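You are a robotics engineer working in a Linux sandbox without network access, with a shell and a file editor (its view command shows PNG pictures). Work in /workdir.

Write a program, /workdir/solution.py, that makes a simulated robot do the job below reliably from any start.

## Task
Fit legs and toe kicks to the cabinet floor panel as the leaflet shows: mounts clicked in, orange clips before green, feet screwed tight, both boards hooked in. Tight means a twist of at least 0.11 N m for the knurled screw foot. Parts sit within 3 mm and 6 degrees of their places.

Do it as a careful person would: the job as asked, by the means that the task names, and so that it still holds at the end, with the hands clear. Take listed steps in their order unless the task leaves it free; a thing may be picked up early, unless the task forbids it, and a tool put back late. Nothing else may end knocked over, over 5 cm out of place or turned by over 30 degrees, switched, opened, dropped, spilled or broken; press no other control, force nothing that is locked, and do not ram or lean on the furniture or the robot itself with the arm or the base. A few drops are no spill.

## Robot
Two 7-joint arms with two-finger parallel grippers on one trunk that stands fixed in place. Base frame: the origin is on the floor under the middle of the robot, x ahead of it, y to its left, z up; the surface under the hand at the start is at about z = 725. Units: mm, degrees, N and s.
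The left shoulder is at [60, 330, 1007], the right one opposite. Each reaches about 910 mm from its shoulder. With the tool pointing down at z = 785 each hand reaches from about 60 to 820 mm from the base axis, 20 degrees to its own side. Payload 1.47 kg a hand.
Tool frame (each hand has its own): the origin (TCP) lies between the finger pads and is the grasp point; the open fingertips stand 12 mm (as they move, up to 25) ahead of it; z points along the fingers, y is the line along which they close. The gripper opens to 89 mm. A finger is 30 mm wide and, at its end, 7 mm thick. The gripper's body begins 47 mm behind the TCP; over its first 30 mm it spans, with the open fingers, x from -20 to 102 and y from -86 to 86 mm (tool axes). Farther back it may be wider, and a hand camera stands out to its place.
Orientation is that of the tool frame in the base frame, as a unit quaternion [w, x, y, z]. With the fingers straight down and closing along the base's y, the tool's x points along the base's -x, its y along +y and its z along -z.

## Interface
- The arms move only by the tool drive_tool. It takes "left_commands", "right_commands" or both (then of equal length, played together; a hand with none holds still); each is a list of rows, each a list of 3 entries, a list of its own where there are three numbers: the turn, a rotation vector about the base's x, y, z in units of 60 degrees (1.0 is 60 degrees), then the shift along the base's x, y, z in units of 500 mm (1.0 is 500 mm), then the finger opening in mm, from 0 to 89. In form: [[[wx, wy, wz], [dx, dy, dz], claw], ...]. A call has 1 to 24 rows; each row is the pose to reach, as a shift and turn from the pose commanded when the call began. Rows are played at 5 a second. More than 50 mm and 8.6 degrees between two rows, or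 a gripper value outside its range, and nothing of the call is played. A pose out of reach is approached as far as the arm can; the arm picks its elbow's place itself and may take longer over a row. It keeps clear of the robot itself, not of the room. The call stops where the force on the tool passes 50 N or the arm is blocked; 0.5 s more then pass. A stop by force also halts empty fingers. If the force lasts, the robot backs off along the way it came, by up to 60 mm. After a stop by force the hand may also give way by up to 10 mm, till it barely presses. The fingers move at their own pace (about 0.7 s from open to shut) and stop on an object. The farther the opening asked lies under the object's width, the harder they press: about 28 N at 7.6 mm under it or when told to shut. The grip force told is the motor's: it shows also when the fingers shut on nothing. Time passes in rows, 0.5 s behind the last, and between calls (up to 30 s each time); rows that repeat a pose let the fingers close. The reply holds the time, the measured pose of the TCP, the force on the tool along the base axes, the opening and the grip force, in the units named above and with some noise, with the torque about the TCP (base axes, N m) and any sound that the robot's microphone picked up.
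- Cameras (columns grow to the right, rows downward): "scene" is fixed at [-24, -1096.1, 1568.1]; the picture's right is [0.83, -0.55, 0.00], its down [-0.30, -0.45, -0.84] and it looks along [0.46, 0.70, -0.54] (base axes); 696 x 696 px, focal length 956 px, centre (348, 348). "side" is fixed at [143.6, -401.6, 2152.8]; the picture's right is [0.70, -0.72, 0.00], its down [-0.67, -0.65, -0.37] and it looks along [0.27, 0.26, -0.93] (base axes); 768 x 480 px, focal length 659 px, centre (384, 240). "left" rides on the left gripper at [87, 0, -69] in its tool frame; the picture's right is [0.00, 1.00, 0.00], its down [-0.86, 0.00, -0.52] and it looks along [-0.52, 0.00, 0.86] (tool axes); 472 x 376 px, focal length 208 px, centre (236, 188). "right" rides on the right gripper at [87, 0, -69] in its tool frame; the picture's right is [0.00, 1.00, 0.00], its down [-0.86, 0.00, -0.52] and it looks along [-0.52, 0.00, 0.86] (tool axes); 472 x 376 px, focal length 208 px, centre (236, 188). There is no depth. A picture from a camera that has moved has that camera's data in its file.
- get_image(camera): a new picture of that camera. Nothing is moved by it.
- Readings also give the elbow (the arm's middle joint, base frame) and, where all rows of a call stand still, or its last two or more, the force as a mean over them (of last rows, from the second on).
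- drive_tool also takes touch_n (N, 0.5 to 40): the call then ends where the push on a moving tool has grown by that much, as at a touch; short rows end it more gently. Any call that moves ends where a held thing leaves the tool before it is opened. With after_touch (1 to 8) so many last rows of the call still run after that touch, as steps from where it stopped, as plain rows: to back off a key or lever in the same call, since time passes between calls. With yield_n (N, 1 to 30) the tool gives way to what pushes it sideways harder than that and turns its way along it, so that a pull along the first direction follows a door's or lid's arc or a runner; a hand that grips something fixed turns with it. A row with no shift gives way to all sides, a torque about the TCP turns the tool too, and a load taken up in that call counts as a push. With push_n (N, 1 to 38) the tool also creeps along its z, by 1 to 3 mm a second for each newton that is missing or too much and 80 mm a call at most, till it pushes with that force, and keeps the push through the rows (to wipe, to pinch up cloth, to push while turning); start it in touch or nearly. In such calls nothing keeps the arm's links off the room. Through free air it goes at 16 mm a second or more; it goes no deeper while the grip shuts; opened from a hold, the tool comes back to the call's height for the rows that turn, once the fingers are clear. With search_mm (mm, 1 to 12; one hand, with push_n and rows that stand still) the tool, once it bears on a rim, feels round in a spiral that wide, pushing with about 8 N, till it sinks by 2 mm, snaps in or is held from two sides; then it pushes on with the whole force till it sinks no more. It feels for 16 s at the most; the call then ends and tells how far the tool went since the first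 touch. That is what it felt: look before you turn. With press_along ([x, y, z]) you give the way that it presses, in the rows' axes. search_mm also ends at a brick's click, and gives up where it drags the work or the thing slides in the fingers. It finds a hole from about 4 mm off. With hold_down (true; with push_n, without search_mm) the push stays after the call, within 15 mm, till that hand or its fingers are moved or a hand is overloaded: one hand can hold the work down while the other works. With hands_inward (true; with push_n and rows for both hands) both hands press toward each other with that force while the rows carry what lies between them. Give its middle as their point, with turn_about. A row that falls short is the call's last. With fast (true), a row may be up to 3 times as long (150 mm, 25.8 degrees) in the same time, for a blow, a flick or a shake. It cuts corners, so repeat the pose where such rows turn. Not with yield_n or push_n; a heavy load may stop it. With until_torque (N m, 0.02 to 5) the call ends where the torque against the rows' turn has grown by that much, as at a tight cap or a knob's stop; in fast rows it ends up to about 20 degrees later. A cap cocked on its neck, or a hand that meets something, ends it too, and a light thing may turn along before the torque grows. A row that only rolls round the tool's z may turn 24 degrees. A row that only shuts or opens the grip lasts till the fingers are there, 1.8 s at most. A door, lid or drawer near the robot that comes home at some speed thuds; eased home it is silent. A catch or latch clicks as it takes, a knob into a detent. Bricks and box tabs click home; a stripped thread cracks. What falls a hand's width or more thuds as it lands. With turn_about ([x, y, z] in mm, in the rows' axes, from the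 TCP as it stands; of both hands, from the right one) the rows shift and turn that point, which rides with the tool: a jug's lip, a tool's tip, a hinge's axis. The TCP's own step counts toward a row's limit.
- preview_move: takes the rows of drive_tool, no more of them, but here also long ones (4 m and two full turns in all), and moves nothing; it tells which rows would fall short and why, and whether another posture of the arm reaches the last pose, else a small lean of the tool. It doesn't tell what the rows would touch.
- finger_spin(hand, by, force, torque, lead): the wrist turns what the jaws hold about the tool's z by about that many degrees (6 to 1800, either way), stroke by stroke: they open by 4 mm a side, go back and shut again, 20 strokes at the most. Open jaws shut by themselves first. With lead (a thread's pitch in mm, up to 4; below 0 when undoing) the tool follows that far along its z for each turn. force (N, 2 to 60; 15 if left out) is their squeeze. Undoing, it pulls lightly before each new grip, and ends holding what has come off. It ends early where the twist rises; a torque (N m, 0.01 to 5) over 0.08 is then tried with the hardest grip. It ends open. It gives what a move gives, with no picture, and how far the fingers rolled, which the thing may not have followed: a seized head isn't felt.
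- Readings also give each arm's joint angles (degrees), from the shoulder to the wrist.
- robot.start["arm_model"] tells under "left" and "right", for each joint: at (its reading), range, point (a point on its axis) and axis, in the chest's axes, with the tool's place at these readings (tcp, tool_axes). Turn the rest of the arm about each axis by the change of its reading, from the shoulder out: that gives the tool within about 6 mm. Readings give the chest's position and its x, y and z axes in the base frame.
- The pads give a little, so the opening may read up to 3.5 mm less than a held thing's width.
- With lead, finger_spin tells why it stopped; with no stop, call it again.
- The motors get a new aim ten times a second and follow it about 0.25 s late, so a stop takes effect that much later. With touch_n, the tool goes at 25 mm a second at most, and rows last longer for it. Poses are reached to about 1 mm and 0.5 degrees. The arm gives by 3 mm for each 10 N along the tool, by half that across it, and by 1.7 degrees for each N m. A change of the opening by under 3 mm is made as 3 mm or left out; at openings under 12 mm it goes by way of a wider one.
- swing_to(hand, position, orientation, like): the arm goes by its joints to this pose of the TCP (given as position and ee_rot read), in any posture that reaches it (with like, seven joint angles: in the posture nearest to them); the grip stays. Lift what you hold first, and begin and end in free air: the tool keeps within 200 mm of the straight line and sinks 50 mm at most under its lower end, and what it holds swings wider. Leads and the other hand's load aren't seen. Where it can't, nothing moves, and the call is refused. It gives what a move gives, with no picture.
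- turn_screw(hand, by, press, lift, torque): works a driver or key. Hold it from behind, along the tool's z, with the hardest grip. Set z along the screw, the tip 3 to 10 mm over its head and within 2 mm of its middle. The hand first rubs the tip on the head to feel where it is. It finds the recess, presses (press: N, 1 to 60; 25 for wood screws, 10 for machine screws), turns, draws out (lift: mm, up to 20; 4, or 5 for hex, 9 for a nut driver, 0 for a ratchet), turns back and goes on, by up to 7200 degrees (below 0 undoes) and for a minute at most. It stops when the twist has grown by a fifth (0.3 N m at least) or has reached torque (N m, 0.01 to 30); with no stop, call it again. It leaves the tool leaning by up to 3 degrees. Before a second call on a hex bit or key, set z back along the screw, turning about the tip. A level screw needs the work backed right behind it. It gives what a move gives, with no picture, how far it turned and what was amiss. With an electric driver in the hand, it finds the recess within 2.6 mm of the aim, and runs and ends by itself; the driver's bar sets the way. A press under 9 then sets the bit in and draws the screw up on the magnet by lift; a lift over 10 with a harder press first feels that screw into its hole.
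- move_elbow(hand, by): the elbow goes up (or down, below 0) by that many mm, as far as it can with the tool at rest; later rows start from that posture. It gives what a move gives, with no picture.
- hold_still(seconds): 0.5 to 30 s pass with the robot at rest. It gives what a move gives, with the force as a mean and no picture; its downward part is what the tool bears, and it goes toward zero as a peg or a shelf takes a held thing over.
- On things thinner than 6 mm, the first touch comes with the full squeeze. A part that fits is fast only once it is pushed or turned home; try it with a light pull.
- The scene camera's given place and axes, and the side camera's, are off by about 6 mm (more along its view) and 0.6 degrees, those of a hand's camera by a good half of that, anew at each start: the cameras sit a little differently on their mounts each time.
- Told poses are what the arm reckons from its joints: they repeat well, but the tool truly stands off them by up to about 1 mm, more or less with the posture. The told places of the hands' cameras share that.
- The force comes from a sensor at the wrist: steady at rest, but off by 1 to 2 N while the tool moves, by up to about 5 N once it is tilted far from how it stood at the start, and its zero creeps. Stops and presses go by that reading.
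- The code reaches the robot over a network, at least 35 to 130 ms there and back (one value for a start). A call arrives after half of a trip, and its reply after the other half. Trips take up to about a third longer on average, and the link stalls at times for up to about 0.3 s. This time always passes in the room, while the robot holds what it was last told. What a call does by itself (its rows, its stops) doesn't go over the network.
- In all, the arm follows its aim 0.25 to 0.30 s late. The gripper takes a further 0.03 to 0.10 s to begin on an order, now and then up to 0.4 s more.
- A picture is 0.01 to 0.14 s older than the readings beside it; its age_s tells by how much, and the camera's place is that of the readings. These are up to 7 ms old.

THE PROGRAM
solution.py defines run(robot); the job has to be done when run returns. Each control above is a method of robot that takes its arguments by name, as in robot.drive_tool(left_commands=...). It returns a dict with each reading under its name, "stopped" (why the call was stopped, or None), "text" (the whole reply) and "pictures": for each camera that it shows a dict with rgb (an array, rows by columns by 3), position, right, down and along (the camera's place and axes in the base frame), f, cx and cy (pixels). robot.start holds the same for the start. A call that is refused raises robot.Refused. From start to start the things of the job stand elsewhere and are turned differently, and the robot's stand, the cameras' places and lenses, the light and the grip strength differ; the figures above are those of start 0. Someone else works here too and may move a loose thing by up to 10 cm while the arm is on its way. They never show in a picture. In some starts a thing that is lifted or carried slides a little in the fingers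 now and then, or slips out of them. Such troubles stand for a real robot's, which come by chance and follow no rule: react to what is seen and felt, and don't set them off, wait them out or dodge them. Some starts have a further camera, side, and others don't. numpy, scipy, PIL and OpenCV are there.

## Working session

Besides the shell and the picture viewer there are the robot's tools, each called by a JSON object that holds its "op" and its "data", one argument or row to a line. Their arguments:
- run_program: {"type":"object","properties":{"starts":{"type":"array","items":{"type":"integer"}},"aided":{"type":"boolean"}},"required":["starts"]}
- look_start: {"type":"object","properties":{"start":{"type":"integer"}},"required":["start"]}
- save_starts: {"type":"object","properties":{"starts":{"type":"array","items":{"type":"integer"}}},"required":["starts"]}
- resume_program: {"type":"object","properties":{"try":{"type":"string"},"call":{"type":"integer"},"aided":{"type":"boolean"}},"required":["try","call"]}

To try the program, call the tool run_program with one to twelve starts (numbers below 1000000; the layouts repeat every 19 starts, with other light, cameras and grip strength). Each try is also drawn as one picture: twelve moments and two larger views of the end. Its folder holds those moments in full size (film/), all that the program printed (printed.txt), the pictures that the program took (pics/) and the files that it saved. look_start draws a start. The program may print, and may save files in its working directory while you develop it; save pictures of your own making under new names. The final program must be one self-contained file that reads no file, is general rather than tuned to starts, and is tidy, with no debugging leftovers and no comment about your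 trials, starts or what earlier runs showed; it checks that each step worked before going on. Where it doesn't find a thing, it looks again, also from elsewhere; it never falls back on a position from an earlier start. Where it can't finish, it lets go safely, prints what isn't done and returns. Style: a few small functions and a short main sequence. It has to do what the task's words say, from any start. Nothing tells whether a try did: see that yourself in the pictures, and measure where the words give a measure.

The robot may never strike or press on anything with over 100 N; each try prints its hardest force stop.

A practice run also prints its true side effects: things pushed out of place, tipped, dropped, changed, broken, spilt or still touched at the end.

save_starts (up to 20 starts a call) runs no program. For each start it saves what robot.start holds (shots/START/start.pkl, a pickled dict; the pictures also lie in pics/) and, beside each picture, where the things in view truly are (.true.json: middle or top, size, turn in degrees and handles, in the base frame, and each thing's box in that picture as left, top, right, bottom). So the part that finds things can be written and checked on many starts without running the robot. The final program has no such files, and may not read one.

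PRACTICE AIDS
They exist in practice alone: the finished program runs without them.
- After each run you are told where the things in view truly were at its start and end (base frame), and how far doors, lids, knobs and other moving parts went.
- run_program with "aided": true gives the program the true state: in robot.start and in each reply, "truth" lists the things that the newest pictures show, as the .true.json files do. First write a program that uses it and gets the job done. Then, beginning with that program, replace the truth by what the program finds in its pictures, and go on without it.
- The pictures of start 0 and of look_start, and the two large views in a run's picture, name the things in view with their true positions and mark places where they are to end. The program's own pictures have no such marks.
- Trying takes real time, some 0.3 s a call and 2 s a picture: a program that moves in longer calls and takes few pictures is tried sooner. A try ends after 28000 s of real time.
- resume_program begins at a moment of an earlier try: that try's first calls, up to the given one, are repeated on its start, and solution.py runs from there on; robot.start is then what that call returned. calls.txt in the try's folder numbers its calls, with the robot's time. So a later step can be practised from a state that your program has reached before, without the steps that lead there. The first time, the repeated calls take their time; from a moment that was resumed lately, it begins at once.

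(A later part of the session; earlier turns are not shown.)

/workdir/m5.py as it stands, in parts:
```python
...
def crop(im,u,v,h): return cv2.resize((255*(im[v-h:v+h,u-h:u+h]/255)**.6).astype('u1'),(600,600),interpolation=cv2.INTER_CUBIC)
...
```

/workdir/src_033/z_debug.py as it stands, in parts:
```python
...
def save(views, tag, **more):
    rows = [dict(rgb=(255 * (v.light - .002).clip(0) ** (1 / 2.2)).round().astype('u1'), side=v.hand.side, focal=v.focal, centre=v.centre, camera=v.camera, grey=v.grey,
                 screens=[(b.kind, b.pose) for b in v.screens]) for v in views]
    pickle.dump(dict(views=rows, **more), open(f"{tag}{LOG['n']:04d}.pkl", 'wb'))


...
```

{"op": "run_program", "data": {
  "starts": [138,140,141,142,143,144,145,146,147,148,149,150]
}}

```text
start 138: the program ran to its end; ended at 1850 s after 1145 calls; force stops 0; side effects: none; picture: runs/033_start138/film.png
truly, at the start (base frame, mm): square cabinet leg middle [789.0, 147.0, 772.0], turned 54.0 degrees; square cabinet leg middle [449.0, 410.0, 772.0], turned 127.0 degrees; square cabinet leg middle [609.0, 418.0, 772.0], turned 23.0 degrees; square cabinet leg middle [816.0, 223.0, 772.0], turned -34.0 degrees; orange kick clip middle [649.0, -258.0, 732.0], turned 158.0 degrees; orange kick clip middle [550.0, -341.0, 732.0], turned 85.0 degrees; green kick clip middle [742.0, -249.0, 732.0], turned -98.0 degrees; green kick clip middle [690.0, -383.0, 732.0], turned -84.0 degrees; long toe kick middle [590.0, 327.0, 779.0], turned -180.0 degrees; short toe kick middle [594.0, -489.0, 775.0], turned -2.0 degrees; black leg mount middle [440.0, 152.0, 740.0], turned -111.0 degrees; knurled screw foot middle [410.0, -221.0, 743.0], turned -98.0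 degrees; black leg mount middle [435.0, 241.0, 740.0], turned -164.0 degrees; knurled screw foot middle [497.0, -412.0, 743.0], turned 83.0 degrees; black leg mount middle [554.0, 213.0, 740.0], turned 80.0 degrees; knurled screw foot middle [541.0, -255.0, 743.0], turned -4.0 degrees
truly, at the end (base frame, mm): square cabinet leg middle [661.0, 40.0, 793.0], turned 90.0 degrees; square cabinet leg middle [520.0, 40.0, 793.0], turned 89.0 degrees; square cabinet leg middle [521.0, -141.0, 793.0], turned 180.0 degrees; square cabinet leg middle [661.0, -141.0, 793.0], turned -90.0 degrees; orange kick clip middle [508.0, 40.0, 774.0], turned -90.0 degrees; orange kick clip middle [508.0, -140.0, 774.0], turned -90.0 degrees; green kick clip middle [521.0, -153.0, 788.0], turned 0.0 degrees; green kick clip middle [661.0, -153.0, 774.0], turned 0.0 degrees; long toe kick middle [476.0, -48.0, 793.0], turned -90.0 degrees; short toe kick middle [599.0, -184.0, 793.0], turned 0.0 degrees; black leg mount middle [661.0, -140.0, 752.0], turned 180.0 degrees; knurled screw foot middle [661.0, 40.0, 839.0], turned -62.0 degrees; black leg mount middle [661.0, 40.0, 752.0], turned 180.0 degrees; knurled screw foot middle [521.0, -141.0, 839.0], turned 59.0 degrees; black leg mount middle [521.0, -140.0, 752.0], turned 0.0 degrees; knurled screw foot middle [661.0, -141.0, 839.0], turned 32.0 degrees
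Looking again, as the leg would not go in.
Looking again, as a leg slipped out of the fingers.

start 140: the program ran to its end; ended at 1646 s after 914 calls; force stops 0; side effects: none; picture: runs/033_start140/film.png
truly, at the start (base frame, mm): square cabinet leg middle [715.0, 179.0, 772.0], turned -113.0 degrees; square cabinet leg middle [442.0, 176.0, 772.0], turned -119.0 degrees; square cabinet leg middle [518.0, 371.0, 772.0], turned -98.0 degrees; square cabinet leg middle [842.0, 243.0, 772.0], turned 49.0 degrees; orange kick clip middle [866.0, -383.0, 732.0], turned 164.0 degrees; orange kick clip middle [741.0, -305.0, 732.0], turned -157.0 degrees; green kick clip middle [736.0, -234.0, 732.0], turned -91.0 degrees; green kick clip middle [776.0, -399.0, 732.0], turned 148.0 degrees; long toe kick middle [713.0, 333.0, 779.0], turned -174.0 degrees; short toe kick middle [539.0, -498.0, 775.0], turned -25.0 degrees; black leg mount middle [414.0, 41.0, 740.0], turned 167.0 degrees; knurled screw foot middle [473.0, -278.0, 743.0], turned -100.0 degrees; black leg mount middle [464.0, 290.0, 740.0], turned -107.0 degrees; knurled screw foot middle [442.0, -386.0, 743.0], turned 28.0 degrees; black leg mount middle [722.0, 244.0, 740.0], turned 170.0 degrees; knurled screw foot middle [623.0, -255.0, 743.0], turned -175.0 degrees
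truly, at the end (base frame, mm): square cabinet leg middle [522.0, -140.0, 793.0], turned 180.0 degrees; square cabinet leg middle [662.0, -140.0, 793.0], turned -180.0 degrees; square cabinet leg middle [662.0, 40.0, 793.0], turned -91.0 degrees; square cabinet leg middle [521.0, 41.0, 793.0], turned 90.0 degrees; orange kick clip middle [510.0, -140.0, 774.0], turned -91.0 degrees; orange kick clip middle [509.0, 40.0, 774.0], turned -90.0 degrees; green kick clip middle [662.0, -152.0, 774.0], turned 0.0 degrees; green kick clip middle [522.0, -152.0, 788.0], turned -1.0 degrees; long toe kick middle [477.0, -50.0, 793.0], turned -90.0 degrees; short toe kick middle [598.0, -184.0, 793.0], turned 0.0 degrees; black leg mount middle [662.0, -140.0, 752.0], turned 90.0 degrees; knurled screw foot middle [662.0, -140.0, 839.0], turned -95.0 degrees; black leg mount middle [522.0, -140.0, 752.0], turned -180.0 degrees; knurled screw foot middle [522.0, -140.0, 839.0], turned 4.0 degrees; black leg mount middle [522.0, 40.0, 752.0], turned -90.0 degrees; knurled screw foot middle [521.0, 41.0, 839.0], turned -139.0 degrees

start 141: the program ran to its end; ended at 1625 s after 957 calls; force stops 0; side effects: none; picture: runs/033_start141/film.png
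truly, at the start (base frame, mm): square cabinet leg middle [748.0, 163.0, 772.0], turned -24.0 degrees; square cabinet leg middle [764.0, 281.0, 772.0], turned 135.0 degrees; square cabinet leg middle [760.0, -39.0, 772.0], turned -175.0 degrees; square cabinet leg middle [759.0, 222.0, 772.0], turned 39.0 degrees; orange kick clip middle [633.0, -259.0, 732.0], turned -114.0 degrees; orange kick clip middle [447.0, -384.0, 732.0], turned -174.0 degrees; green kick clip middle [702.0, -405.0, 732.0], turned -114.0 degrees; green kick clip middle [737.0, -265.0, 732.0], turned 21.0 degrees; long toe kick middle [550.0, 365.0, 779.0], turned 175.0 degrees; short toe kick middle [650.0, -513.0, 775.0], turned 22.0 degrees; black leg mount middle [486.0, 171.0, 740.0], turned -20.0 degrees; knurled screw foot middle [542.0, -318.0, 743.0], turned -101.0 degrees; black leg mount middle [513.0, 268.0, 740.0], turned -85.0 degrees; knurled screw foot middle [438.0, -295.0, 743.0], turned -13.0 degrees; black leg mount middle [600.0, 155.0, 740.0], turned 108.0 degrees; knurled screw foot middle [414.0, -179.0, 743.0], turned -115.0 degrees
truly, at the end (base frame, mm): square cabinet leg middle [521.0, 40.0, 793.0], turned -1.0 degrees; square cabinet leg middle [521.0, -140.0, 793.0], turned -1.0 degrees; square cabinet leg middle [661.0, -140.0, 793.0], turned -180.0 degrees; square cabinet leg middle [661.0, 40.0, 793.0], turned 0.0 degrees; orange kick clip middle [509.0, 40.0, 774.0], turned -90.0 degrees; orange kick clip middle [509.0, -140.0, 774.0], turned -90.0 degrees; green kick clip middle [521.0, -152.0, 788.0], turned -1.0 degrees; green kick clip middle [661.0, -152.0, 774.0], turned 0.0 degrees; long toe kick middle [477.0, -48.0, 793.0], turned -90.0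 degrees; short toe kick middle [599.0, -184.0, 793.0], turned 0.0 degrees; black leg mount middle [661.0, -140.0, 752.0], turned -90.0 degrees; knurled screw foot middle [521.0, 40.0, 839.0], turned -65.0 degrees; black leg mount middle [521.0, -140.0, 752.0], turned 180.0 degrees; knurled screw foot middle [661.0, -140.0, 839.0], turned -8.0 degrees; black leg mount middle [661.0, 40.0, 752.0], turned 90.0 degrees; knurled screw foot middle [661.0, 40.0, 839.0], turned -80.0 degrees
Looking again, as a green clip has been moved.

start 142: the program ran to its end; ended at 1807 s after 1101 calls; force stops 0; side effects: none; picture: runs/033_start142/film.png
truly, at the start (base frame, mm): square cabinet leg middle [708.0, 362.0, 772.0], turned -135.0 degrees; square cabinet leg middle [534.0, 214.0, 772.0], turned -2.0 degrees; square cabinet leg middle [757.0, 111.0, 772.0], turned -64.0 degrees; square cabinet leg middle [675.0, 209.0, 772.0], turned -32.0 degrees; orange kick clip middle [611.0, -327.0, 732.0], turned -176.0 degrees; orange kick clip middle [541.0, -325.0, 732.0], turned -4.0 degrees; green kick clip middle [754.0, -320.0, 732.0], turned -81.0 degrees; green kick clip middle [799.0, -434.0, 732.0], turned -115.0 degrees; long toe kick middle [646.0, 275.0, 779.0], turned -180.0 degrees; short toe kick middle [759.0, -505.0, 779.0], turned -1.0 degrees; black leg mount middle [461.0, 113.0, 740.0], turned 166.0 degrees; knurled screw foot middle [614.0, -612.0, 743.0], turned 120.0 degrees; black leg mount middle [471.0, 190.0, 740.0], turned 166.0 degrees; knurled screw foot middle [529.0, -449.0, 743.0], turned 74.0 degrees; black leg mount middle [578.0, 116.0, 740.0], turned -115.0 degrees; knurled screw foot middle [931.0, -318.0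, 743.0], turned 47.0 degrees
truly, at the end (base frame, mm): square cabinet leg middle [571.0, -9.0, 793.0], turned -90.0 degrees; square cabinet leg middle [712.0, -189.0, 793.0], turned -90.0 degrees; square cabinet leg middle [572.0, -189.0, 793.0], turned 179.0 degrees; square cabinet leg middle [712.0, -9.0, 793.0], turned -91.0 degrees; orange kick clip middle [560.0, -9.0, 774.0], turned -90.0 degrees; orange kick clip middle [560.0, -189.0, 774.0], turned -91.0 degrees; green kick clip middle [712.0, -201.0, 774.0], turned -1.0 degrees; green kick clip middle [572.0, -201.0, 788.0], turned -1.0 degrees; long toe kick middle [528.0, -99.0, 793.0], turned -90.0 degrees; short toe kick middle [649.0, -232.0, 793.0], turned 0.0 degrees; black leg mount middle [572.0, -189.0, 752.0], turned 90.0 degrees; knurled screw foot middle [712.0, -9.0, 839.0], turned -177.0 degrees; black leg mount middle [712.0, -9.0, 752.0], turned 180.0 degrees; knurled screw foot middle [571.0, -9.0, 839.0], turned 139.0 degrees; black leg mount middle [712.0, -189.0, 752.0], turned 180.0 degrees; knurled screw foot middle [572.0, -189.0, 839.0], turned 46.0 degrees
Looking again, as a leg slipped out of the fingers.
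Looking again, as the part is not in the fingers.

start 143: the program ran to its end; ended at 1747 s after 984 calls; force stops 0; side effects: none; picture: runs/033_start143/film.png
truly, at the start (base frame, mm): square cabinet leg middle [769.0, -45.0, 772.0], turned -82.0 degrees; square cabinet leg middle [671.0, 198.0, 772.0], turned 78.0 degrees; square cabinet leg middle [527.0, 125.0, 772.0], turned 118.0 degrees; square cabinet leg middle [803.0, 159.0, 772.0], turned 39.0 degrees; orange kick clip middle [679.0, -332.0, 732.0], turned -98.0 degrees; orange kick clip middle [569.0, -582.0, 732.0], turned -84.0 degrees; green kick clip middle [743.0, -545.0, 732.0], turned -35.0 degrees; green kick clip middle [775.0, -457.0, 732.0], turned 102.0 degrees; long toe kick middle [546.0, 322.0, 779.0], turned -179.0 degrees; short toe kick middle [576.0, -470.0, 779.0], turned 1.0 degrees; black leg mount middle [451.0, 143.0, 740.0], turned -161.0 degrees; knurled screw foot middle [416.0, -104.0, 743.0], turned 96.0 degrees; black leg mount middle [434.0, 256.0, 740.0], turned 85.0 degrees; knurled screw foot middle [465.0, -358.0, 743.0], turned -168.0 degrees; black leg mount middle [638.0, 98.0, 740.0], turned 172.0 degrees; knurled screw foot middle [562.0, -371.0, 743.0], turned -1.0 degrees
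truly, at the end (base frame, mm): square cabinet leg middle [660.0, -11.0, 793.0], turned -90.0 degrees; square cabinet leg middle [520.0, -191.0, 793.0], turned 0.0 degrees; square cabinet leg middle [660.0, -191.0, 793.0], turned 89.0 degrees; square cabinet leg middle [520.0, -11.0, 793.0], turned 90.0 degrees; orange kick clip middle [508.0, -10.0, 774.0], turned -90.0 degrees; orange kick clip middle [509.0, -191.0, 774.0], turned -90.0 degrees; green kick clip middle [660.0, -203.0, 774.0], turned -1.0 degrees; green kick clip middle [521.0, -203.0, 788.0], turned 0.0 degrees; long toe kick middle [477.0, -100.0, 793.0], turned -90.0 degrees; short toe kick middle [598.0, -235.0, 793.0], turned 0.0 degrees; black leg mount middle [660.0, -191.0, 752.0], turned 180.0 degrees; knurled screw foot middle [660.0, -191.0, 839.0], turned 103.0 degrees; black leg mount middle [521.0, -10.0, 752.0], turned 180.0 degrees; knurled screw foot middle [660.0, -11.0, 839.0], turned -132.0 degrees; black leg mount middle [520.0, -190.0, 752.0], turned 90.0 degrees; knurled screw foot middle [520.0, -11.0, 839.0], turned 35.0 degrees
Looking again, as a green clip slipped out of the fingers.

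start 144: the program ran to its end; ended at 1836 s after 1075 calls; force stops 0; side effects: none; picture: runs/033_start144/film.png
truly, at the start (base frame, mm): square cabinet leg middle [706.0, 206.0, 772.0], turned 78.0 degrees; square cabinet leg middle [765.0, -16.0, 772.0], turned 68.0 degrees; square cabinet leg middle [789.0, 158.0, 772.0], turned -136.0 degrees; square cabinet leg middle [868.0, 177.0, 772.0], turned -29.0 degrees; orange kick clip middle [638.0, -239.0, 732.0], turned -82.0 degrees; orange kick clip middle [875.0, -411.0, 732.0], turned -30.0 degrees; green kick clip middle [734.0, -268.0, 732.0], turned 135.0 degrees; green kick clip middle [758.0, -351.0, 732.0], turned -92.0 degrees; long toe kick middle [674.0, 343.0, 779.0], turned 165.0 degrees; short toe kick middle [618.0, -438.0, 779.0], turned 14.0 degrees; black leg mount middle [450.0, 170.0, 740.0], turned -111.0 degrees; knurled screw foot middle [497.0, -258.0, 743.0], turned -148.0 degrees; black leg mount middle [441.0, 276.0, 740.0], turned -113.0 degrees; knurled screw foot middle [448.0, -374.0, 743.0], turned 84.0 degrees; black leg mount middle [625.0, 195.0, 740.0], turned 155.0 degrees; knurled screw foot middle [637.0, -344.0, 743.0], turned 101.0 degrees
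truly, at the end (base frame, mm): square cabinet leg middle [661.0, -140.0, 793.0], turned 89.0 degrees; square cabinet leg middle [660.0, 40.0, 793.0], turned 90.0 degrees; square cabinet leg middle [521.0, -140.0, 793.0], turned 179.0 degrees; square cabinet leg middle [521.0, 40.0, 793.0], turned -1.0 degrees; orange kick clip middle [509.0, 40.0, 774.0], turned -90.0 degrees; orange kick clip middle [509.0, -140.0, 774.0], turned -90.0 degrees; green kick clip middle [661.0, -152.0, 774.0], turned 0.0 degrees; green kick clip middle [521.0, -152.0, 788.0], turned 0.0 degrees; long toe kick middle [477.0, -50.0, 793.0], turned -90.0 degrees; short toe kick middle [598.0, -184.0, 793.0], turned 0.0 degrees; black leg mount middle [661.0, -140.0, 752.0], turned 180.0 degrees; knurled screw foot middle [521.0, 40.0, 839.0], turned -112.0 degrees; black leg mount middle [521.0, 40.0, 752.0], turned -90.0 degrees; knurled screw foot middle [661.0, -140.0, 839.0], turned 120.0 degrees; black leg mount middle [661.0, 40.0, 752.0], turned -180.0 degrees; knurled screw foot middle [660.0, 40.0, 839.0], turned 137.0 degrees
Looking again, as something lies in the way to a orange clip.
Looking again, as something lies in the way to a orange clip.

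start 145: the program ran to its end; ended at 1686 s after 1023 calls; force stops 0; side effects: none; picture: runs/033_start145/film.png
truly, at the start (base frame, mm): square cabinet leg middle [813.0, 250.0, 772.0], turned 3.0 degrees; square cabinet leg middle [618.0, 248.0, 772.0], turned -113.0 degrees; square cabinet leg middle [502.0, 197.0, 772.0], turned -18.0 degrees; square cabinet leg middle [753.0, 2.0, 772.0], turned 78.0 degrees; orange kick clip middle [672.0, -258.0, 732.0], turned 55.0 degrees; orange kick clip middle [765.0, -110.0, 732.0], turned 176.0 degrees; green kick clip middle [561.0, -561.0, 732.0], turned -78.0 degrees; green kick clip middle [760.0, -316.0, 732.0], turned -91.0 degrees; long toe kick middle [710.0, 307.0, 775.0], turned 0.0 degrees; short toe kick middle [628.0, -414.0, 779.0], turned 5.0 degrees; black leg mount middle [469.0, 370.0, 740.0], turned 69.0 degrees; knurled screw foot middle [439.0, -282.0, 743.0], turned 79.0 degrees; black leg mount middle [568.0, 410.0, 740.0], turned -104.0 degrees; knurled screw foot middle [452.0, -425.0, 743.0], turned -48.0 degrees; black leg mount middle [700.0, 240.0, 740.0], turned 0.0 degrees; knurled screw foot middle [649.0, -339.0, 743.0], turned 103.0 degrees
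truly, at the end (base frame, mm): square cabinet leg middle [521.0, 39.0, 793.0], turned 0.0 degrees; square cabinet leg middle [522.0, -141.0, 793.0], turned 90.0 degrees; square cabinet leg middle [662.0, -141.0, 793.0], turned -90.0 degrees; square cabinet leg middle [662.0, 39.0, 793.0], turned 90.0 degrees; orange kick clip middle [509.0, 39.0, 774.0], turned -90.0 degrees; orange kick clip middle [509.0, -141.0, 774.0], turned -90.0 degrees; green kick clip middle [661.0, -153.0, 774.0], turned 0.0 degrees; green kick clip middle [522.0, -153.0, 788.0], turned 0.0 degrees; long toe kick middle [477.0, -50.0, 793.0], turned -90.0 degrees; short toe kick middle [598.0, -185.0, 793.0], turned 0.0 degrees; black leg mount middle [661.0, -141.0, 752.0], turned 90.0 degrees; knurled screw foot middle [662.0, 39.0, 839.0], turned 115.0 degrees; black leg mount middle [661.0, 39.0, 752.0], turned -180.0 degrees; knurled screw foot middle [662.0, -141.0, 839.0], turned 16.0 degrees; black leg mount middle [521.0, 39.0, 752.0], turned -90.0 degrees; knurled screw foot middle [522.0, -141.0, 839.0], turned 49.0 degrees

start 146: the program ran to its end; ended at 1560 s after 928 calls; force stops 0; side effects: none; picture: runs/033_start146/film.png
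truly, at the start (base frame, mm): square cabinet leg middle [922.0, 261.0, 772.0], turned 95.0 degrees; square cabinet leg middle [779.0, 227.0, 772.0], turned 28.0 degrees; square cabinet leg middle [546.0, 318.0, 772.0], turned -39.0 degrees; square cabinet leg middle [652.0, 308.0, 772.0], turned -97.0 degrees; orange kick clip middle [656.0, -223.0, 732.0], turned -85.0 degrees; orange kick clip middle [497.0, -445.0, 732.0], turned 100.0 degrees; green kick clip middle [694.0, -298.0, 732.0], turned 72.0 degrees; green kick clip middle [794.0, -292.0, 732.0], turned -94.0 degrees; long toe kick middle [640.0, 377.0, 779.0], turned -180.0 degrees; short toe kick middle [647.0, -377.0, 779.0], turned 0.0 degrees; black leg mount middle [463.0, 73.0, 740.0], turned -168.0 degrees; knurled screw foot middle [461.0, -122.0, 743.0], turned 91.0 degrees; black leg mount middle [472.0, 302.0, 740.0], turned -19.0 degrees; knurled screw foot middle [620.0, -487.0, 743.0], turned -114.0 degrees; black leg mount middle [576.0, 249.0, 740.0], turned -85.0 degrees; knurled screw foot middle [467.0, -269.0, 743.0], turned -23.0 degrees
truly, at the end (base frame, mm): square cabinet leg middle [572.0, 90.0, 793.0], turned 89.0 degrees; square cabinet leg middle [712.0, 90.0, 793.0], turned 0.0 degrees; square cabinet leg middle [712.0, -90.0, 793.0], turned -90.0 degrees; square cabinet leg middle [572.0, -90.0, 793.0], turned 180.0 degrees; orange kick clip middle [559.0, 90.0, 774.0], turned -90.0 degrees; orange kick clip middle [559.0, -90.0, 774.0], turned -90.0 degrees; green kick clip middle [571.0, -102.0, 788.0], turned 0.0 degrees; green kick clip middle [711.0, -102.0, 774.0], turned 0.0 degrees; long toe kick middle [527.0, 1.0, 793.0], turned -90.0 degrees; short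 toe kick middle [647.0, -134.0, 793.0], turned 0.0 degrees; black leg mount middle [712.0, -90.0, 752.0], turned 180.0 degrees; knurled screw foot middle [712.0, 90.0, 839.0], turned 126.0 degrees; black leg mount middle [572.0, -90.0, 752.0], turned 0.0 degrees; knurled screw foot middle [572.0, 90.0, 839.0], turned -51.0 degrees; black leg mount middle [572.0, 90.0, 752.0], turned 0.0 degrees; knurled screw foot middle [712.0, -90.0, 839.0], turned -17.0 degrees

start 147: the program ran to its end; ended at 1709 s after 1015 calls; force stops 0; side effects: none; picture: runs/033_start147/film.png
truly, at the start (base frame, mm): square cabinet leg middle [458.0, 179.0, 772.0], turned -86.0 degrees; square cabinet leg middle [724.0, 206.0, 772.0], turned -24.0 degrees; square cabinet leg middle [768.0, 70.0, 772.0], turned -173.0 degrees; square cabinet leg middle [804.0, 198.0, 772.0], turned -72.0 degrees; orange kick clip middle [703.0, -558.0, 732.0], turned 127.0 degrees; orange kick clip middle [811.0, -421.0, 732.0], turned 102.0 degrees; green kick clip middle [756.0, -305.0, 732.0], turned -100.0 degrees; green kick clip middle [670.0, -304.0, 732.0], turned -101.0 degrees; long toe kick middle [555.0, 355.0, 775.0], turned 175.0 degrees; short toe kick middle [599.0, -475.0, 779.0], turned -2.0 degrees; black leg mount middle [422.0, 101.0, 740.0], turned 117.0 degrees; knurled screw foot middle [483.0, -318.0, 743.0], turned -121.0 degrees; black leg mount middle [460.0, 284.0, 740.0], turned 180.0 degrees; knurled screw foot middle [488.0, -406.0, 743.0], turned -20.0 degrees; black leg mount middle [515.0, 103.0, 740.0], turned -119.0 degrees; knurled screw foot middle [680.0, -399.0, 743.0], turned 153.0 degrees
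truly, at the end (base frame, mm): square cabinet leg middle [661.0, -190.0, 793.0], turned 180.0 degrees; square cabinet leg middle [521.0, -190.0, 793.0], turned -90.0 degrees; square cabinet leg middle [662.0, -10.0, 793.0], turned 180.0 degrees; square cabinet leg middle [522.0, -10.0, 793.0], turned -91.0 degrees; orange kick clip middle [510.0, -10.0, 774.0], turned -90.0 degrees; orange kick clip middle [509.0, -190.0, 774.0], turned -91.0 degrees; green kick clip middle [522.0, -203.0, 788.0], turned 0.0 degrees; green kick clip middle [662.0, -203.0, 774.0], turned 1.0 degrees; long toe kick middle [478.0, -100.0, 793.0], turned -90.0 degrees; short toe kick middle [600.0, -235.0, 793.0], turned 0.0 degrees; black leg mount middle [521.0, -190.0, 752.0], turned 90.0 degrees; knurled screw foot middle [522.0, -10.0, 839.0], turned -84.0 degrees; black leg mount middle [522.0, -10.0, 752.0], turned -90.0 degrees; knurled screw foot middle [521.0, -190.0, 839.0], turned -75.0 degrees; black leg mount middle [661.0, -190.0, 752.0], turned 180.0 degrees; knurled screw foot middle [661.0, -190.0, 839.0], turned 130.0 degrees
Looking again, as the panel has been moved.

start 148: the program ran to its end; ended at 1824 s after 1079 calls; force stops 0; side effects: none; picture: runs/033_start148/film.png
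truly, at the start (base frame, mm): square cabinet leg middle [568.0, 127.0, 772.0], turned -59.0 degrees; square cabinet leg middle [773.0, 22.0, 772.0], turned -128.0 degrees; square cabinet leg middle [637.0, 106.0, 772.0], turned -79.0 degrees; square cabinet leg middle [737.0, 203.0, 772.0], turned -129.0 degrees; orange kick clip middle [645.0, -304.0, 732.0], turned -118.0 degrees; orange kick clip middle [627.0, -400.0, 732.0], turned -100.0 degrees; green kick clip middle [767.0, -214.0, 732.0], turned 170.0 degrees; green kick clip middle [768.0, -395.0, 732.0], turned 107.0 degrees; long toe kick middle [682.0, 278.0, 779.0], turned -180.0 degrees; short toe kick middle [754.0, -481.0, 775.0], turned 171.0 degrees; black leg mount middle [449.0, 104.0, 740.0], turned -161.0 degrees; knurled screw foot middle [474.0, -315.0, 743.0], turned 74.0 degrees; black leg mount middle [473.0, 252.0, 740.0], turned -78.0 degrees; knurled screw foot middle [463.0, -404.0, 743.0], turned -13.0 degrees; black leg mount middle [733.0, 94.0, 740.0], turned 89.0 degrees; knurled screw foot middle [546.0, -336.0, 743.0], turned -95.0 degrees
truly, at the end (base frame, mm): square cabinet leg middle [661.0, -190.0, 793.0], turned -90.0 degrees; square cabinet leg middle [521.0, -10.0, 793.0], turned -90.0 degrees; square cabinet leg middle [521.0, -190.0, 793.0], turned -90.0 degrees; square cabinet leg middle [661.0, -11.0, 793.0], turned 179.0 degrees; orange kick clip middle [509.0, -10.0, 774.0], turned -90.0 degrees; orange kick clip middle [509.0, -190.0, 774.0], turned -91.0 degrees; green kick clip middle [661.0, -203.0, 774.0], turned 0.0 degrees; green kick clip middle [521.0, -202.0, 788.0], turned -1.0 degrees; long toe kick middle [477.0, -100.0, 793.0], turned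 -90.0 degrees; short toe kick middle [599.0, -234.0, 793.0], turned 0.0 degrees; black leg mount middle [661.0, -191.0, 752.0], turned 90.0 degrees; knurled screw foot middle [521.0, -10.0, 839.0], turned 109.0 degrees; black leg mount middle [661.0, -11.0, 752.0], turned -90.0 degrees; knurled screw foot middle [661.0, -190.0, 839.0], turned 22.0 degrees; black leg mount middle [521.0, -190.0, 752.0], turned 0.0 degrees; knurled screw foot middle [661.0, -11.0, 839.0], turned -60.0 degrees
Looking again, as the leg would not go in.

start 149: the program ran to its end; ended at 1719 s after 995 calls; force stops 0; side effects: none; picture: runs/033_start149/film.png
truly, at the start (base frame, mm): square cabinet leg middle [426.0, -157.0, 772.0], turned -143.0 degrees; square cabinet leg middle [839.0, 244.0, 772.0], turned 158.0 degrees; square cabinet leg middle [656.0, 339.0, 772.0], turned -129.0 degrees; square cabinet leg middle [549.0, 363.0, 772.0], turned -2.0 degrees; orange kick clip middle [644.0, -314.0, 732.0], turned -90.0 degrees; orange kick clip middle [452.0, -307.0, 732.0], turned -155.0 degrees; green kick clip middle [738.0, -315.0, 732.0], turned -90.0 degrees; green kick clip middle [758.0, -201.0, 732.0], turned 177.0 degrees; long toe kick middle [566.0, 272.0, 779.0], turned -179.0 degrees; short toe kick middle [739.0, -478.0, 775.0], turned -106.0 degrees; black leg mount middle [664.0, 153.0, 740.0], turned -25.0 degrees; knurled screw foot middle [640.0, -394.0, 743.0], turned 17.0 degrees; black leg mount middle [467.0, 155.0, 740.0], turned 19.0 degrees; knurled screw foot middle [481.0, -417.0, 743.0], turned 100.0 degrees; black leg mount middle [569.0, 124.0, 740.0], turned -180.0 degrees; knurled screw foot middle [534.0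, -296.0, 743.0], turned -162.0 degrees
truly, at the end (base frame, mm): square cabinet leg middle [661.0, -190.0, 793.0], turned 179.0 degrees; square cabinet leg middle [661.0, -10.0, 793.0], turned 179.0 degrees; square cabinet leg middle [521.0, -10.0, 793.0], turned 180.0 degrees; square cabinet leg middle [521.0, -190.0, 793.0], turned -180.0 degrees; orange kick clip middle [509.0, -10.0, 774.0], turned -90.0 degrees; orange kick clip middle [509.0, -190.0, 774.0], turned -90.0 degrees; green kick clip middle [661.0, -202.0, 774.0], turned -1.0 degrees; green kick clip middle [521.0, -203.0, 788.0], turned 0.0 degrees; long toe kick middle [477.0, -101.0, 793.0], turned -90.0 degrees; short toe kick middle [597.0, -234.0, 793.0], turned 0.0 degrees; black leg mount middle [521.0, -10.0, 752.0], turned 0.0 degrees; knurled screw foot middle [661.0, -190.0, 839.0], turned -6.0 degrees; black leg mount middle [661.0, -190.0, 752.0], turned 0.0 degrees; knurled screw foot middle [521.0, -10.0, 839.0], turned 166.0 degrees; black leg mount middle [661.0, -10.0, 752.0], turned -180.0 degrees; knurled screw foot middle [521.0, -190.0, 839.0], turned 173.0 degrees
Looking again, as the right hand was held up.

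start 150: the program ran to its end; ended at 1652 s after 947 calls; force stops 0; side effects: none; picture: runs/033_start150/film.png
truly, at the start (base frame, mm): square cabinet leg middle [583.0, 171.0, 772.0], turned 27.0 degrees; square cabinet leg middle [732.0, 240.0, 772.0], turned 157.0 degrees; square cabinet leg middle [765.0, 142.0, 772.0], turned 86.0 degrees; square cabinet leg middle [763.0, 341.0, 772.0], turned -104.0 degrees; orange kick clip middle [680.0, -415.0, 732.0], turned -92.0 degrees; orange kick clip middle [649.0, -256.0, 732.0], turned -67.0 degrees; green kick clip middle [750.0, -251.0, 732.0], turned -113.0 degrees; green kick clip middle [790.0, -427.0, 732.0], turned -148.0 degrees; long toe kick middle [547.0, 415.0, 775.0], turned 175.0 degrees; short toe kick middle [583.0, -523.0, 775.0], turned -8.0 degrees; black leg mount middle [447.0, 163.0, 740.0], turned 20.0 degrees; knurled screw foot middle [420.0, -259.0, 743.0], turned -84.0 degrees; black leg mount middle [447.0, 242.0, 740.0], turned -172.0 degrees; knurled screw foot middle [445.0, -394.0, 743.0], turned -24.0 degrees; black leg mount middle [680.0, 153.0, 740.0], turned 154.0 degrees; knurled screw foot middle [546.0, -313.0, 743.0], turned -91.0 degrees
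truly, at the end (base frame, mm): square cabinet leg middle [660.0, -140.0, 793.0], turned -1.0 degrees; square cabinet leg middle [520.0, -140.0, 793.0], turned 90.0 degrees; square cabinet leg middle [520.0, 40.0, 793.0], turned 90.0 degrees; square cabinet leg middle [660.0, 40.0, 793.0], turned -90.0 degrees; orange kick clip middle [508.0, 40.0, 774.0], turned -90.0 degrees; orange kick clip middle [508.0, -140.0, 774.0], turned -90.0 degrees; green kick clip middle [660.0, -152.0, 774.0], turned 0.0 degrees; green kick clip middle [520.0, -152.0, 788.0], turned 0.0 degrees; long toe kick middle [475.0, -50.0, 793.0], turned -90.0 degrees; short toe kick middle [598.0, -184.0, 793.0], turned 0.0 degrees; black leg mount middle [660.0, -140.0, 752.0], turned 0.0 degrees; knurled screw foot middle [520.0, 40.0, 839.0], turned -50.0 degrees; black leg mount middle [520.0, -140.0, 752.0], turned 90.0 degrees; knurled screw foot middle [660.0, -140.0, 839.0], turned 11.0 degrees; black leg mount middle [520.0, 40.0, 752.0], turned 180.0 degrees; knurled screw foot middle [520.0, -140.0, 839.0], turned -55.0 degrees
Looking again, as a green clip has been moved.
```

```bash
cd /workdir && ls runs/033_start138 runs/033_start138/film && ls runs/033_start138/pics | tail -5 && python3 -c "
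from PIL import Image
im=Image.open('runs/033_start138/film.png');print(im.size)"
```

```text
runs/033_start138:
calls.txt
film
film.png
pics
printed.txt
solution.py

runs/033_start138/film:
00_0s.png
01_55s.png
02_118s.png
03_188s.png
04_291s.png
05_401s.png
06_678s.png
07_878s.png
08_1082s.png
09_1339s.png
10_1567s.png
11_1850s.png
963_right.png
970_right.json
970_right.png
974_right.json
974_right.png
(1280, 1000)
```

View /workdir/runs/033_start138/film.png

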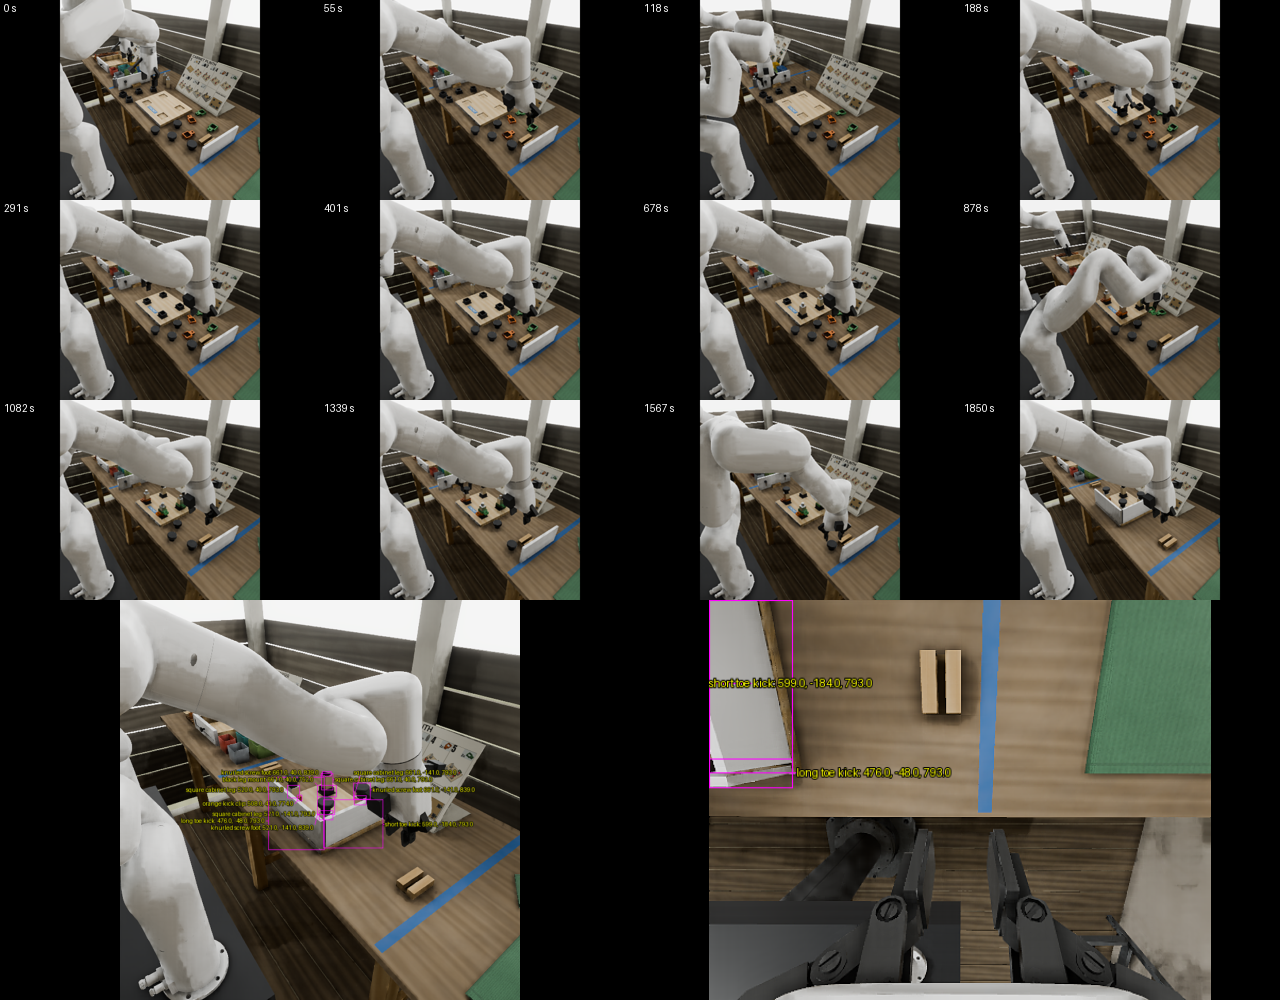

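```bash
cd /workdir && cat > /tmp/mont.py <<'E'
import glob,sys,re
from PIL import Image, ImageDraw
runs=sorted(glob.glob('runs/%s_start*'%sys.argv[1]))
W=400
M=Image.new('RGB',(W*4,W*3))
for i,r in enumerate(runs):
    f=sorted(glob.glob(r+'/film/11_*'))[0]
    im=Image.open(f).convert('RGB')
    w,h=im.size
    im=im.crop((int(w*.2),int(h*.25),int(w*.8),int(h*.85))).resize((W,W),Image.LANCZOS)
    ImageDraw.Draw(im).text((4,4),r[-8:],fill='yellow')
    M.paste(im,((i%4)*W,(i//4)*W))
M.save('/tmp/m_end.png')
M=Image.new('RGB',(472*4,376*3))
for i,r in enumerate(runs):
    ps=sorted(glob.glob(r+'/pics/*_right.png')+glob.glob(r+'/pics/*_left.png'),key=lambda p:int(re.search(r'/(\d+)_[a-z]+.png',p).group(1)))
    im=Image.open(ps[-1]).convert('RGB').resize((472,376))
    ImageDraw.Draw(im).text((4,4),r[-8:]+' '+ps[-1].split('/')[-1],fill='yellow')
    M.paste(im,((i%4)*472,(i//4)*376))
M.save('/tmp/m_hand.png')
E
python3 /tmp/mont.py 033
```

```text
(no output)
```

View /tmp/m_end.png

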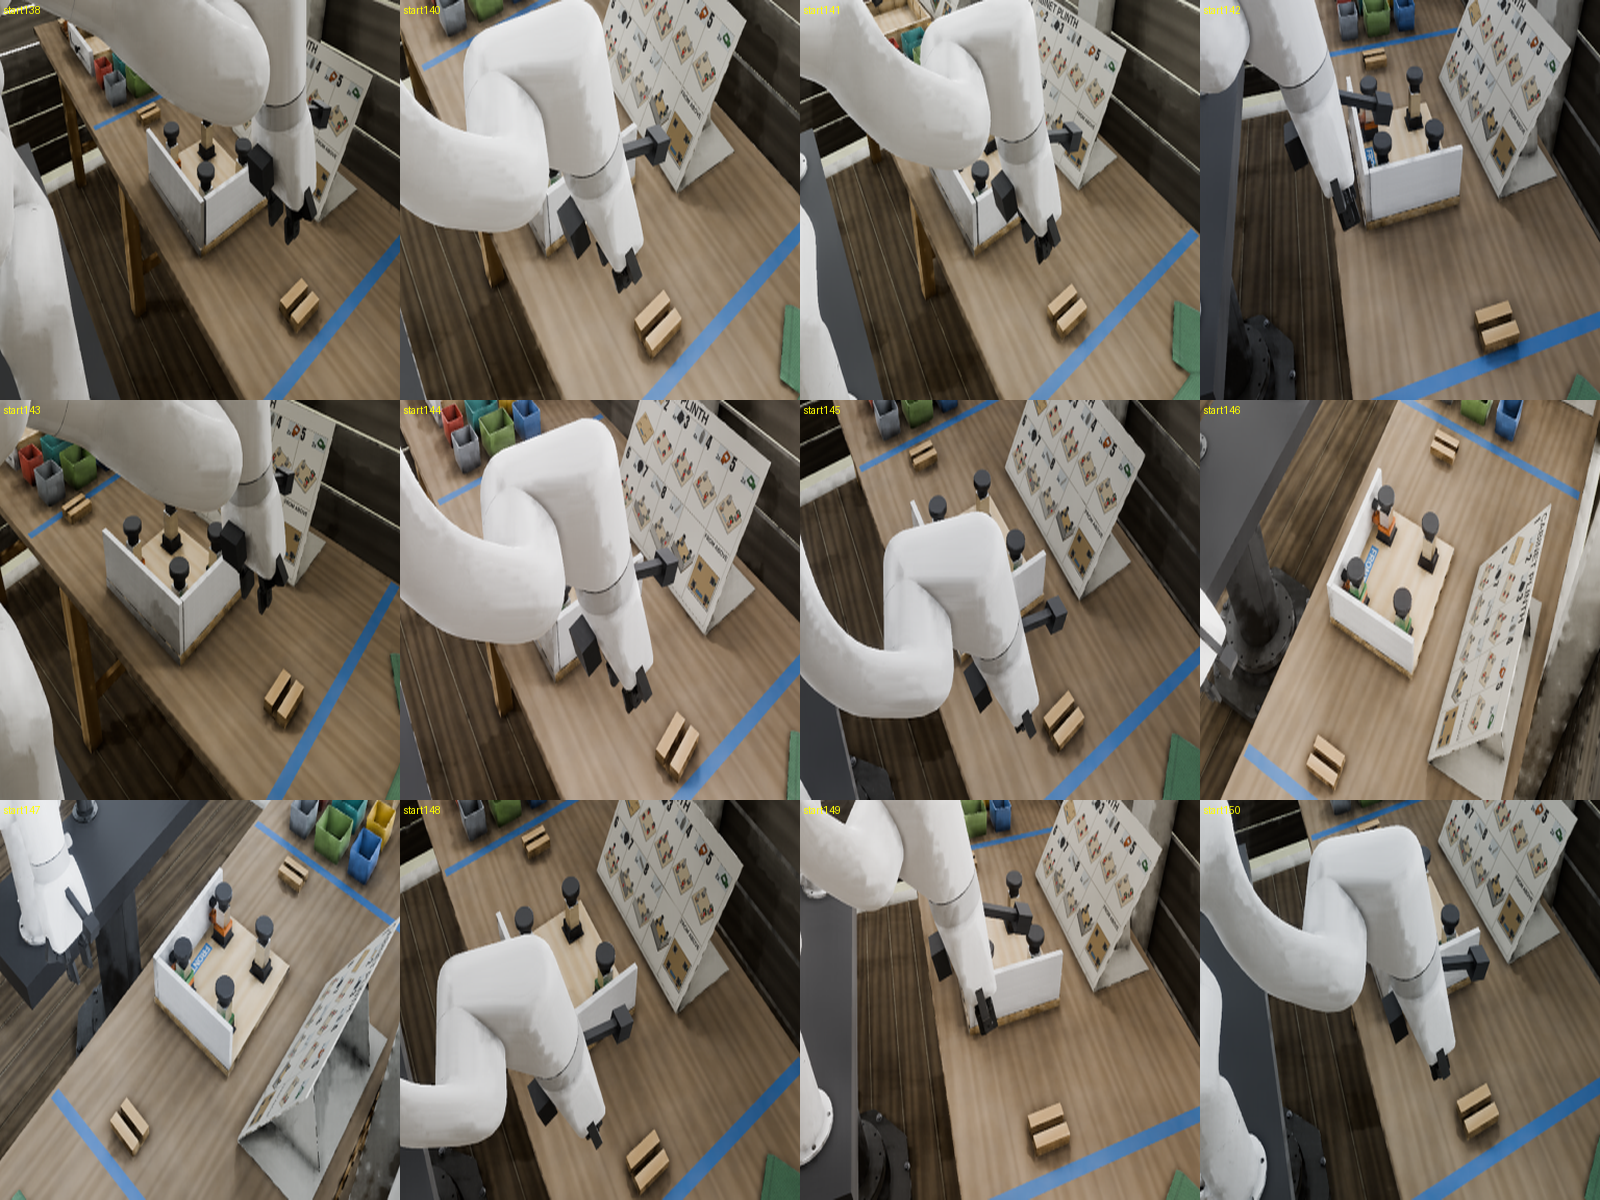

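View /tmp/m_hand.png

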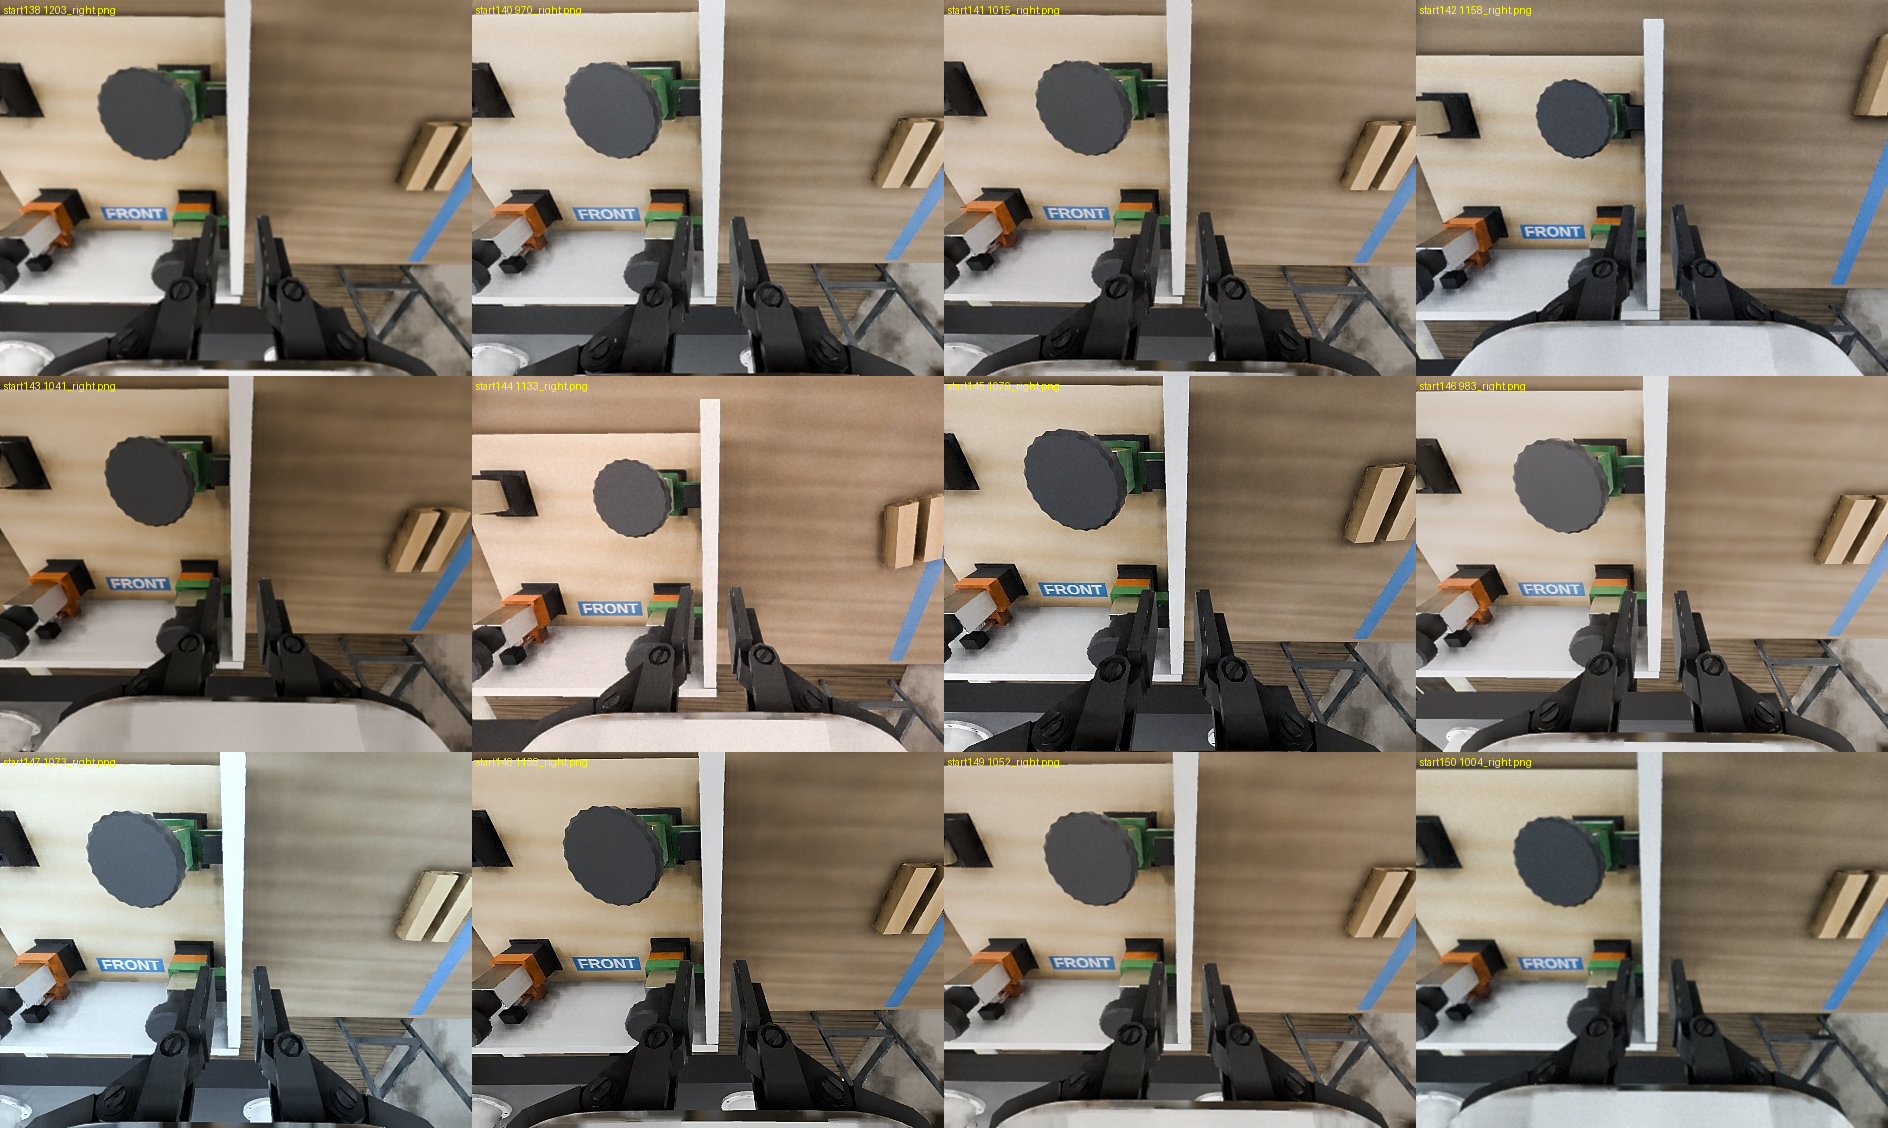

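```bash
cd /workdir && head -c 600 runs/033_start149/calls.txt; echo; grep -n "finger_spin" runs/033_start149/calls.txt | cut -c1-330 | tail -12; echo; grep -n -i "stop\|block" runs/033_start149/calls.txt | cut -c1-260 | head -20
```

```text
1 0.8 s drive_tool
2 4.2 s swing_to
3 7.3 s swing_to
4 7.4 s preview_move
5 9.8 s drive_tool
6 10.9 s hold_still
7 11.0 s get_image
8 13.7 s swing_to
9 13.7 s preview_move
10 17.0 s drive_tool
11 18.1 s hold_still
12 18.2 s get_image
13 21.5 s swing_to
14 21.6 s preview_move
15 25.8 s drive_tool
16 26.9 s hold_still
17 27.0 s get_image
18 27.1 s preview_move
19 33.1 s drive_tool
20 34.2 s hold_still
21 34.3 s get_image
22 36.9 s swing_to
23 37.0 s preview_move
24 40.1 s drive_tool
25 41.2 s hold_still
26 41.3 s get_image
27 41.5 s preview_move
28 46.8 s drive_tool
29 47.9 s hold_still
30 48.0 
```

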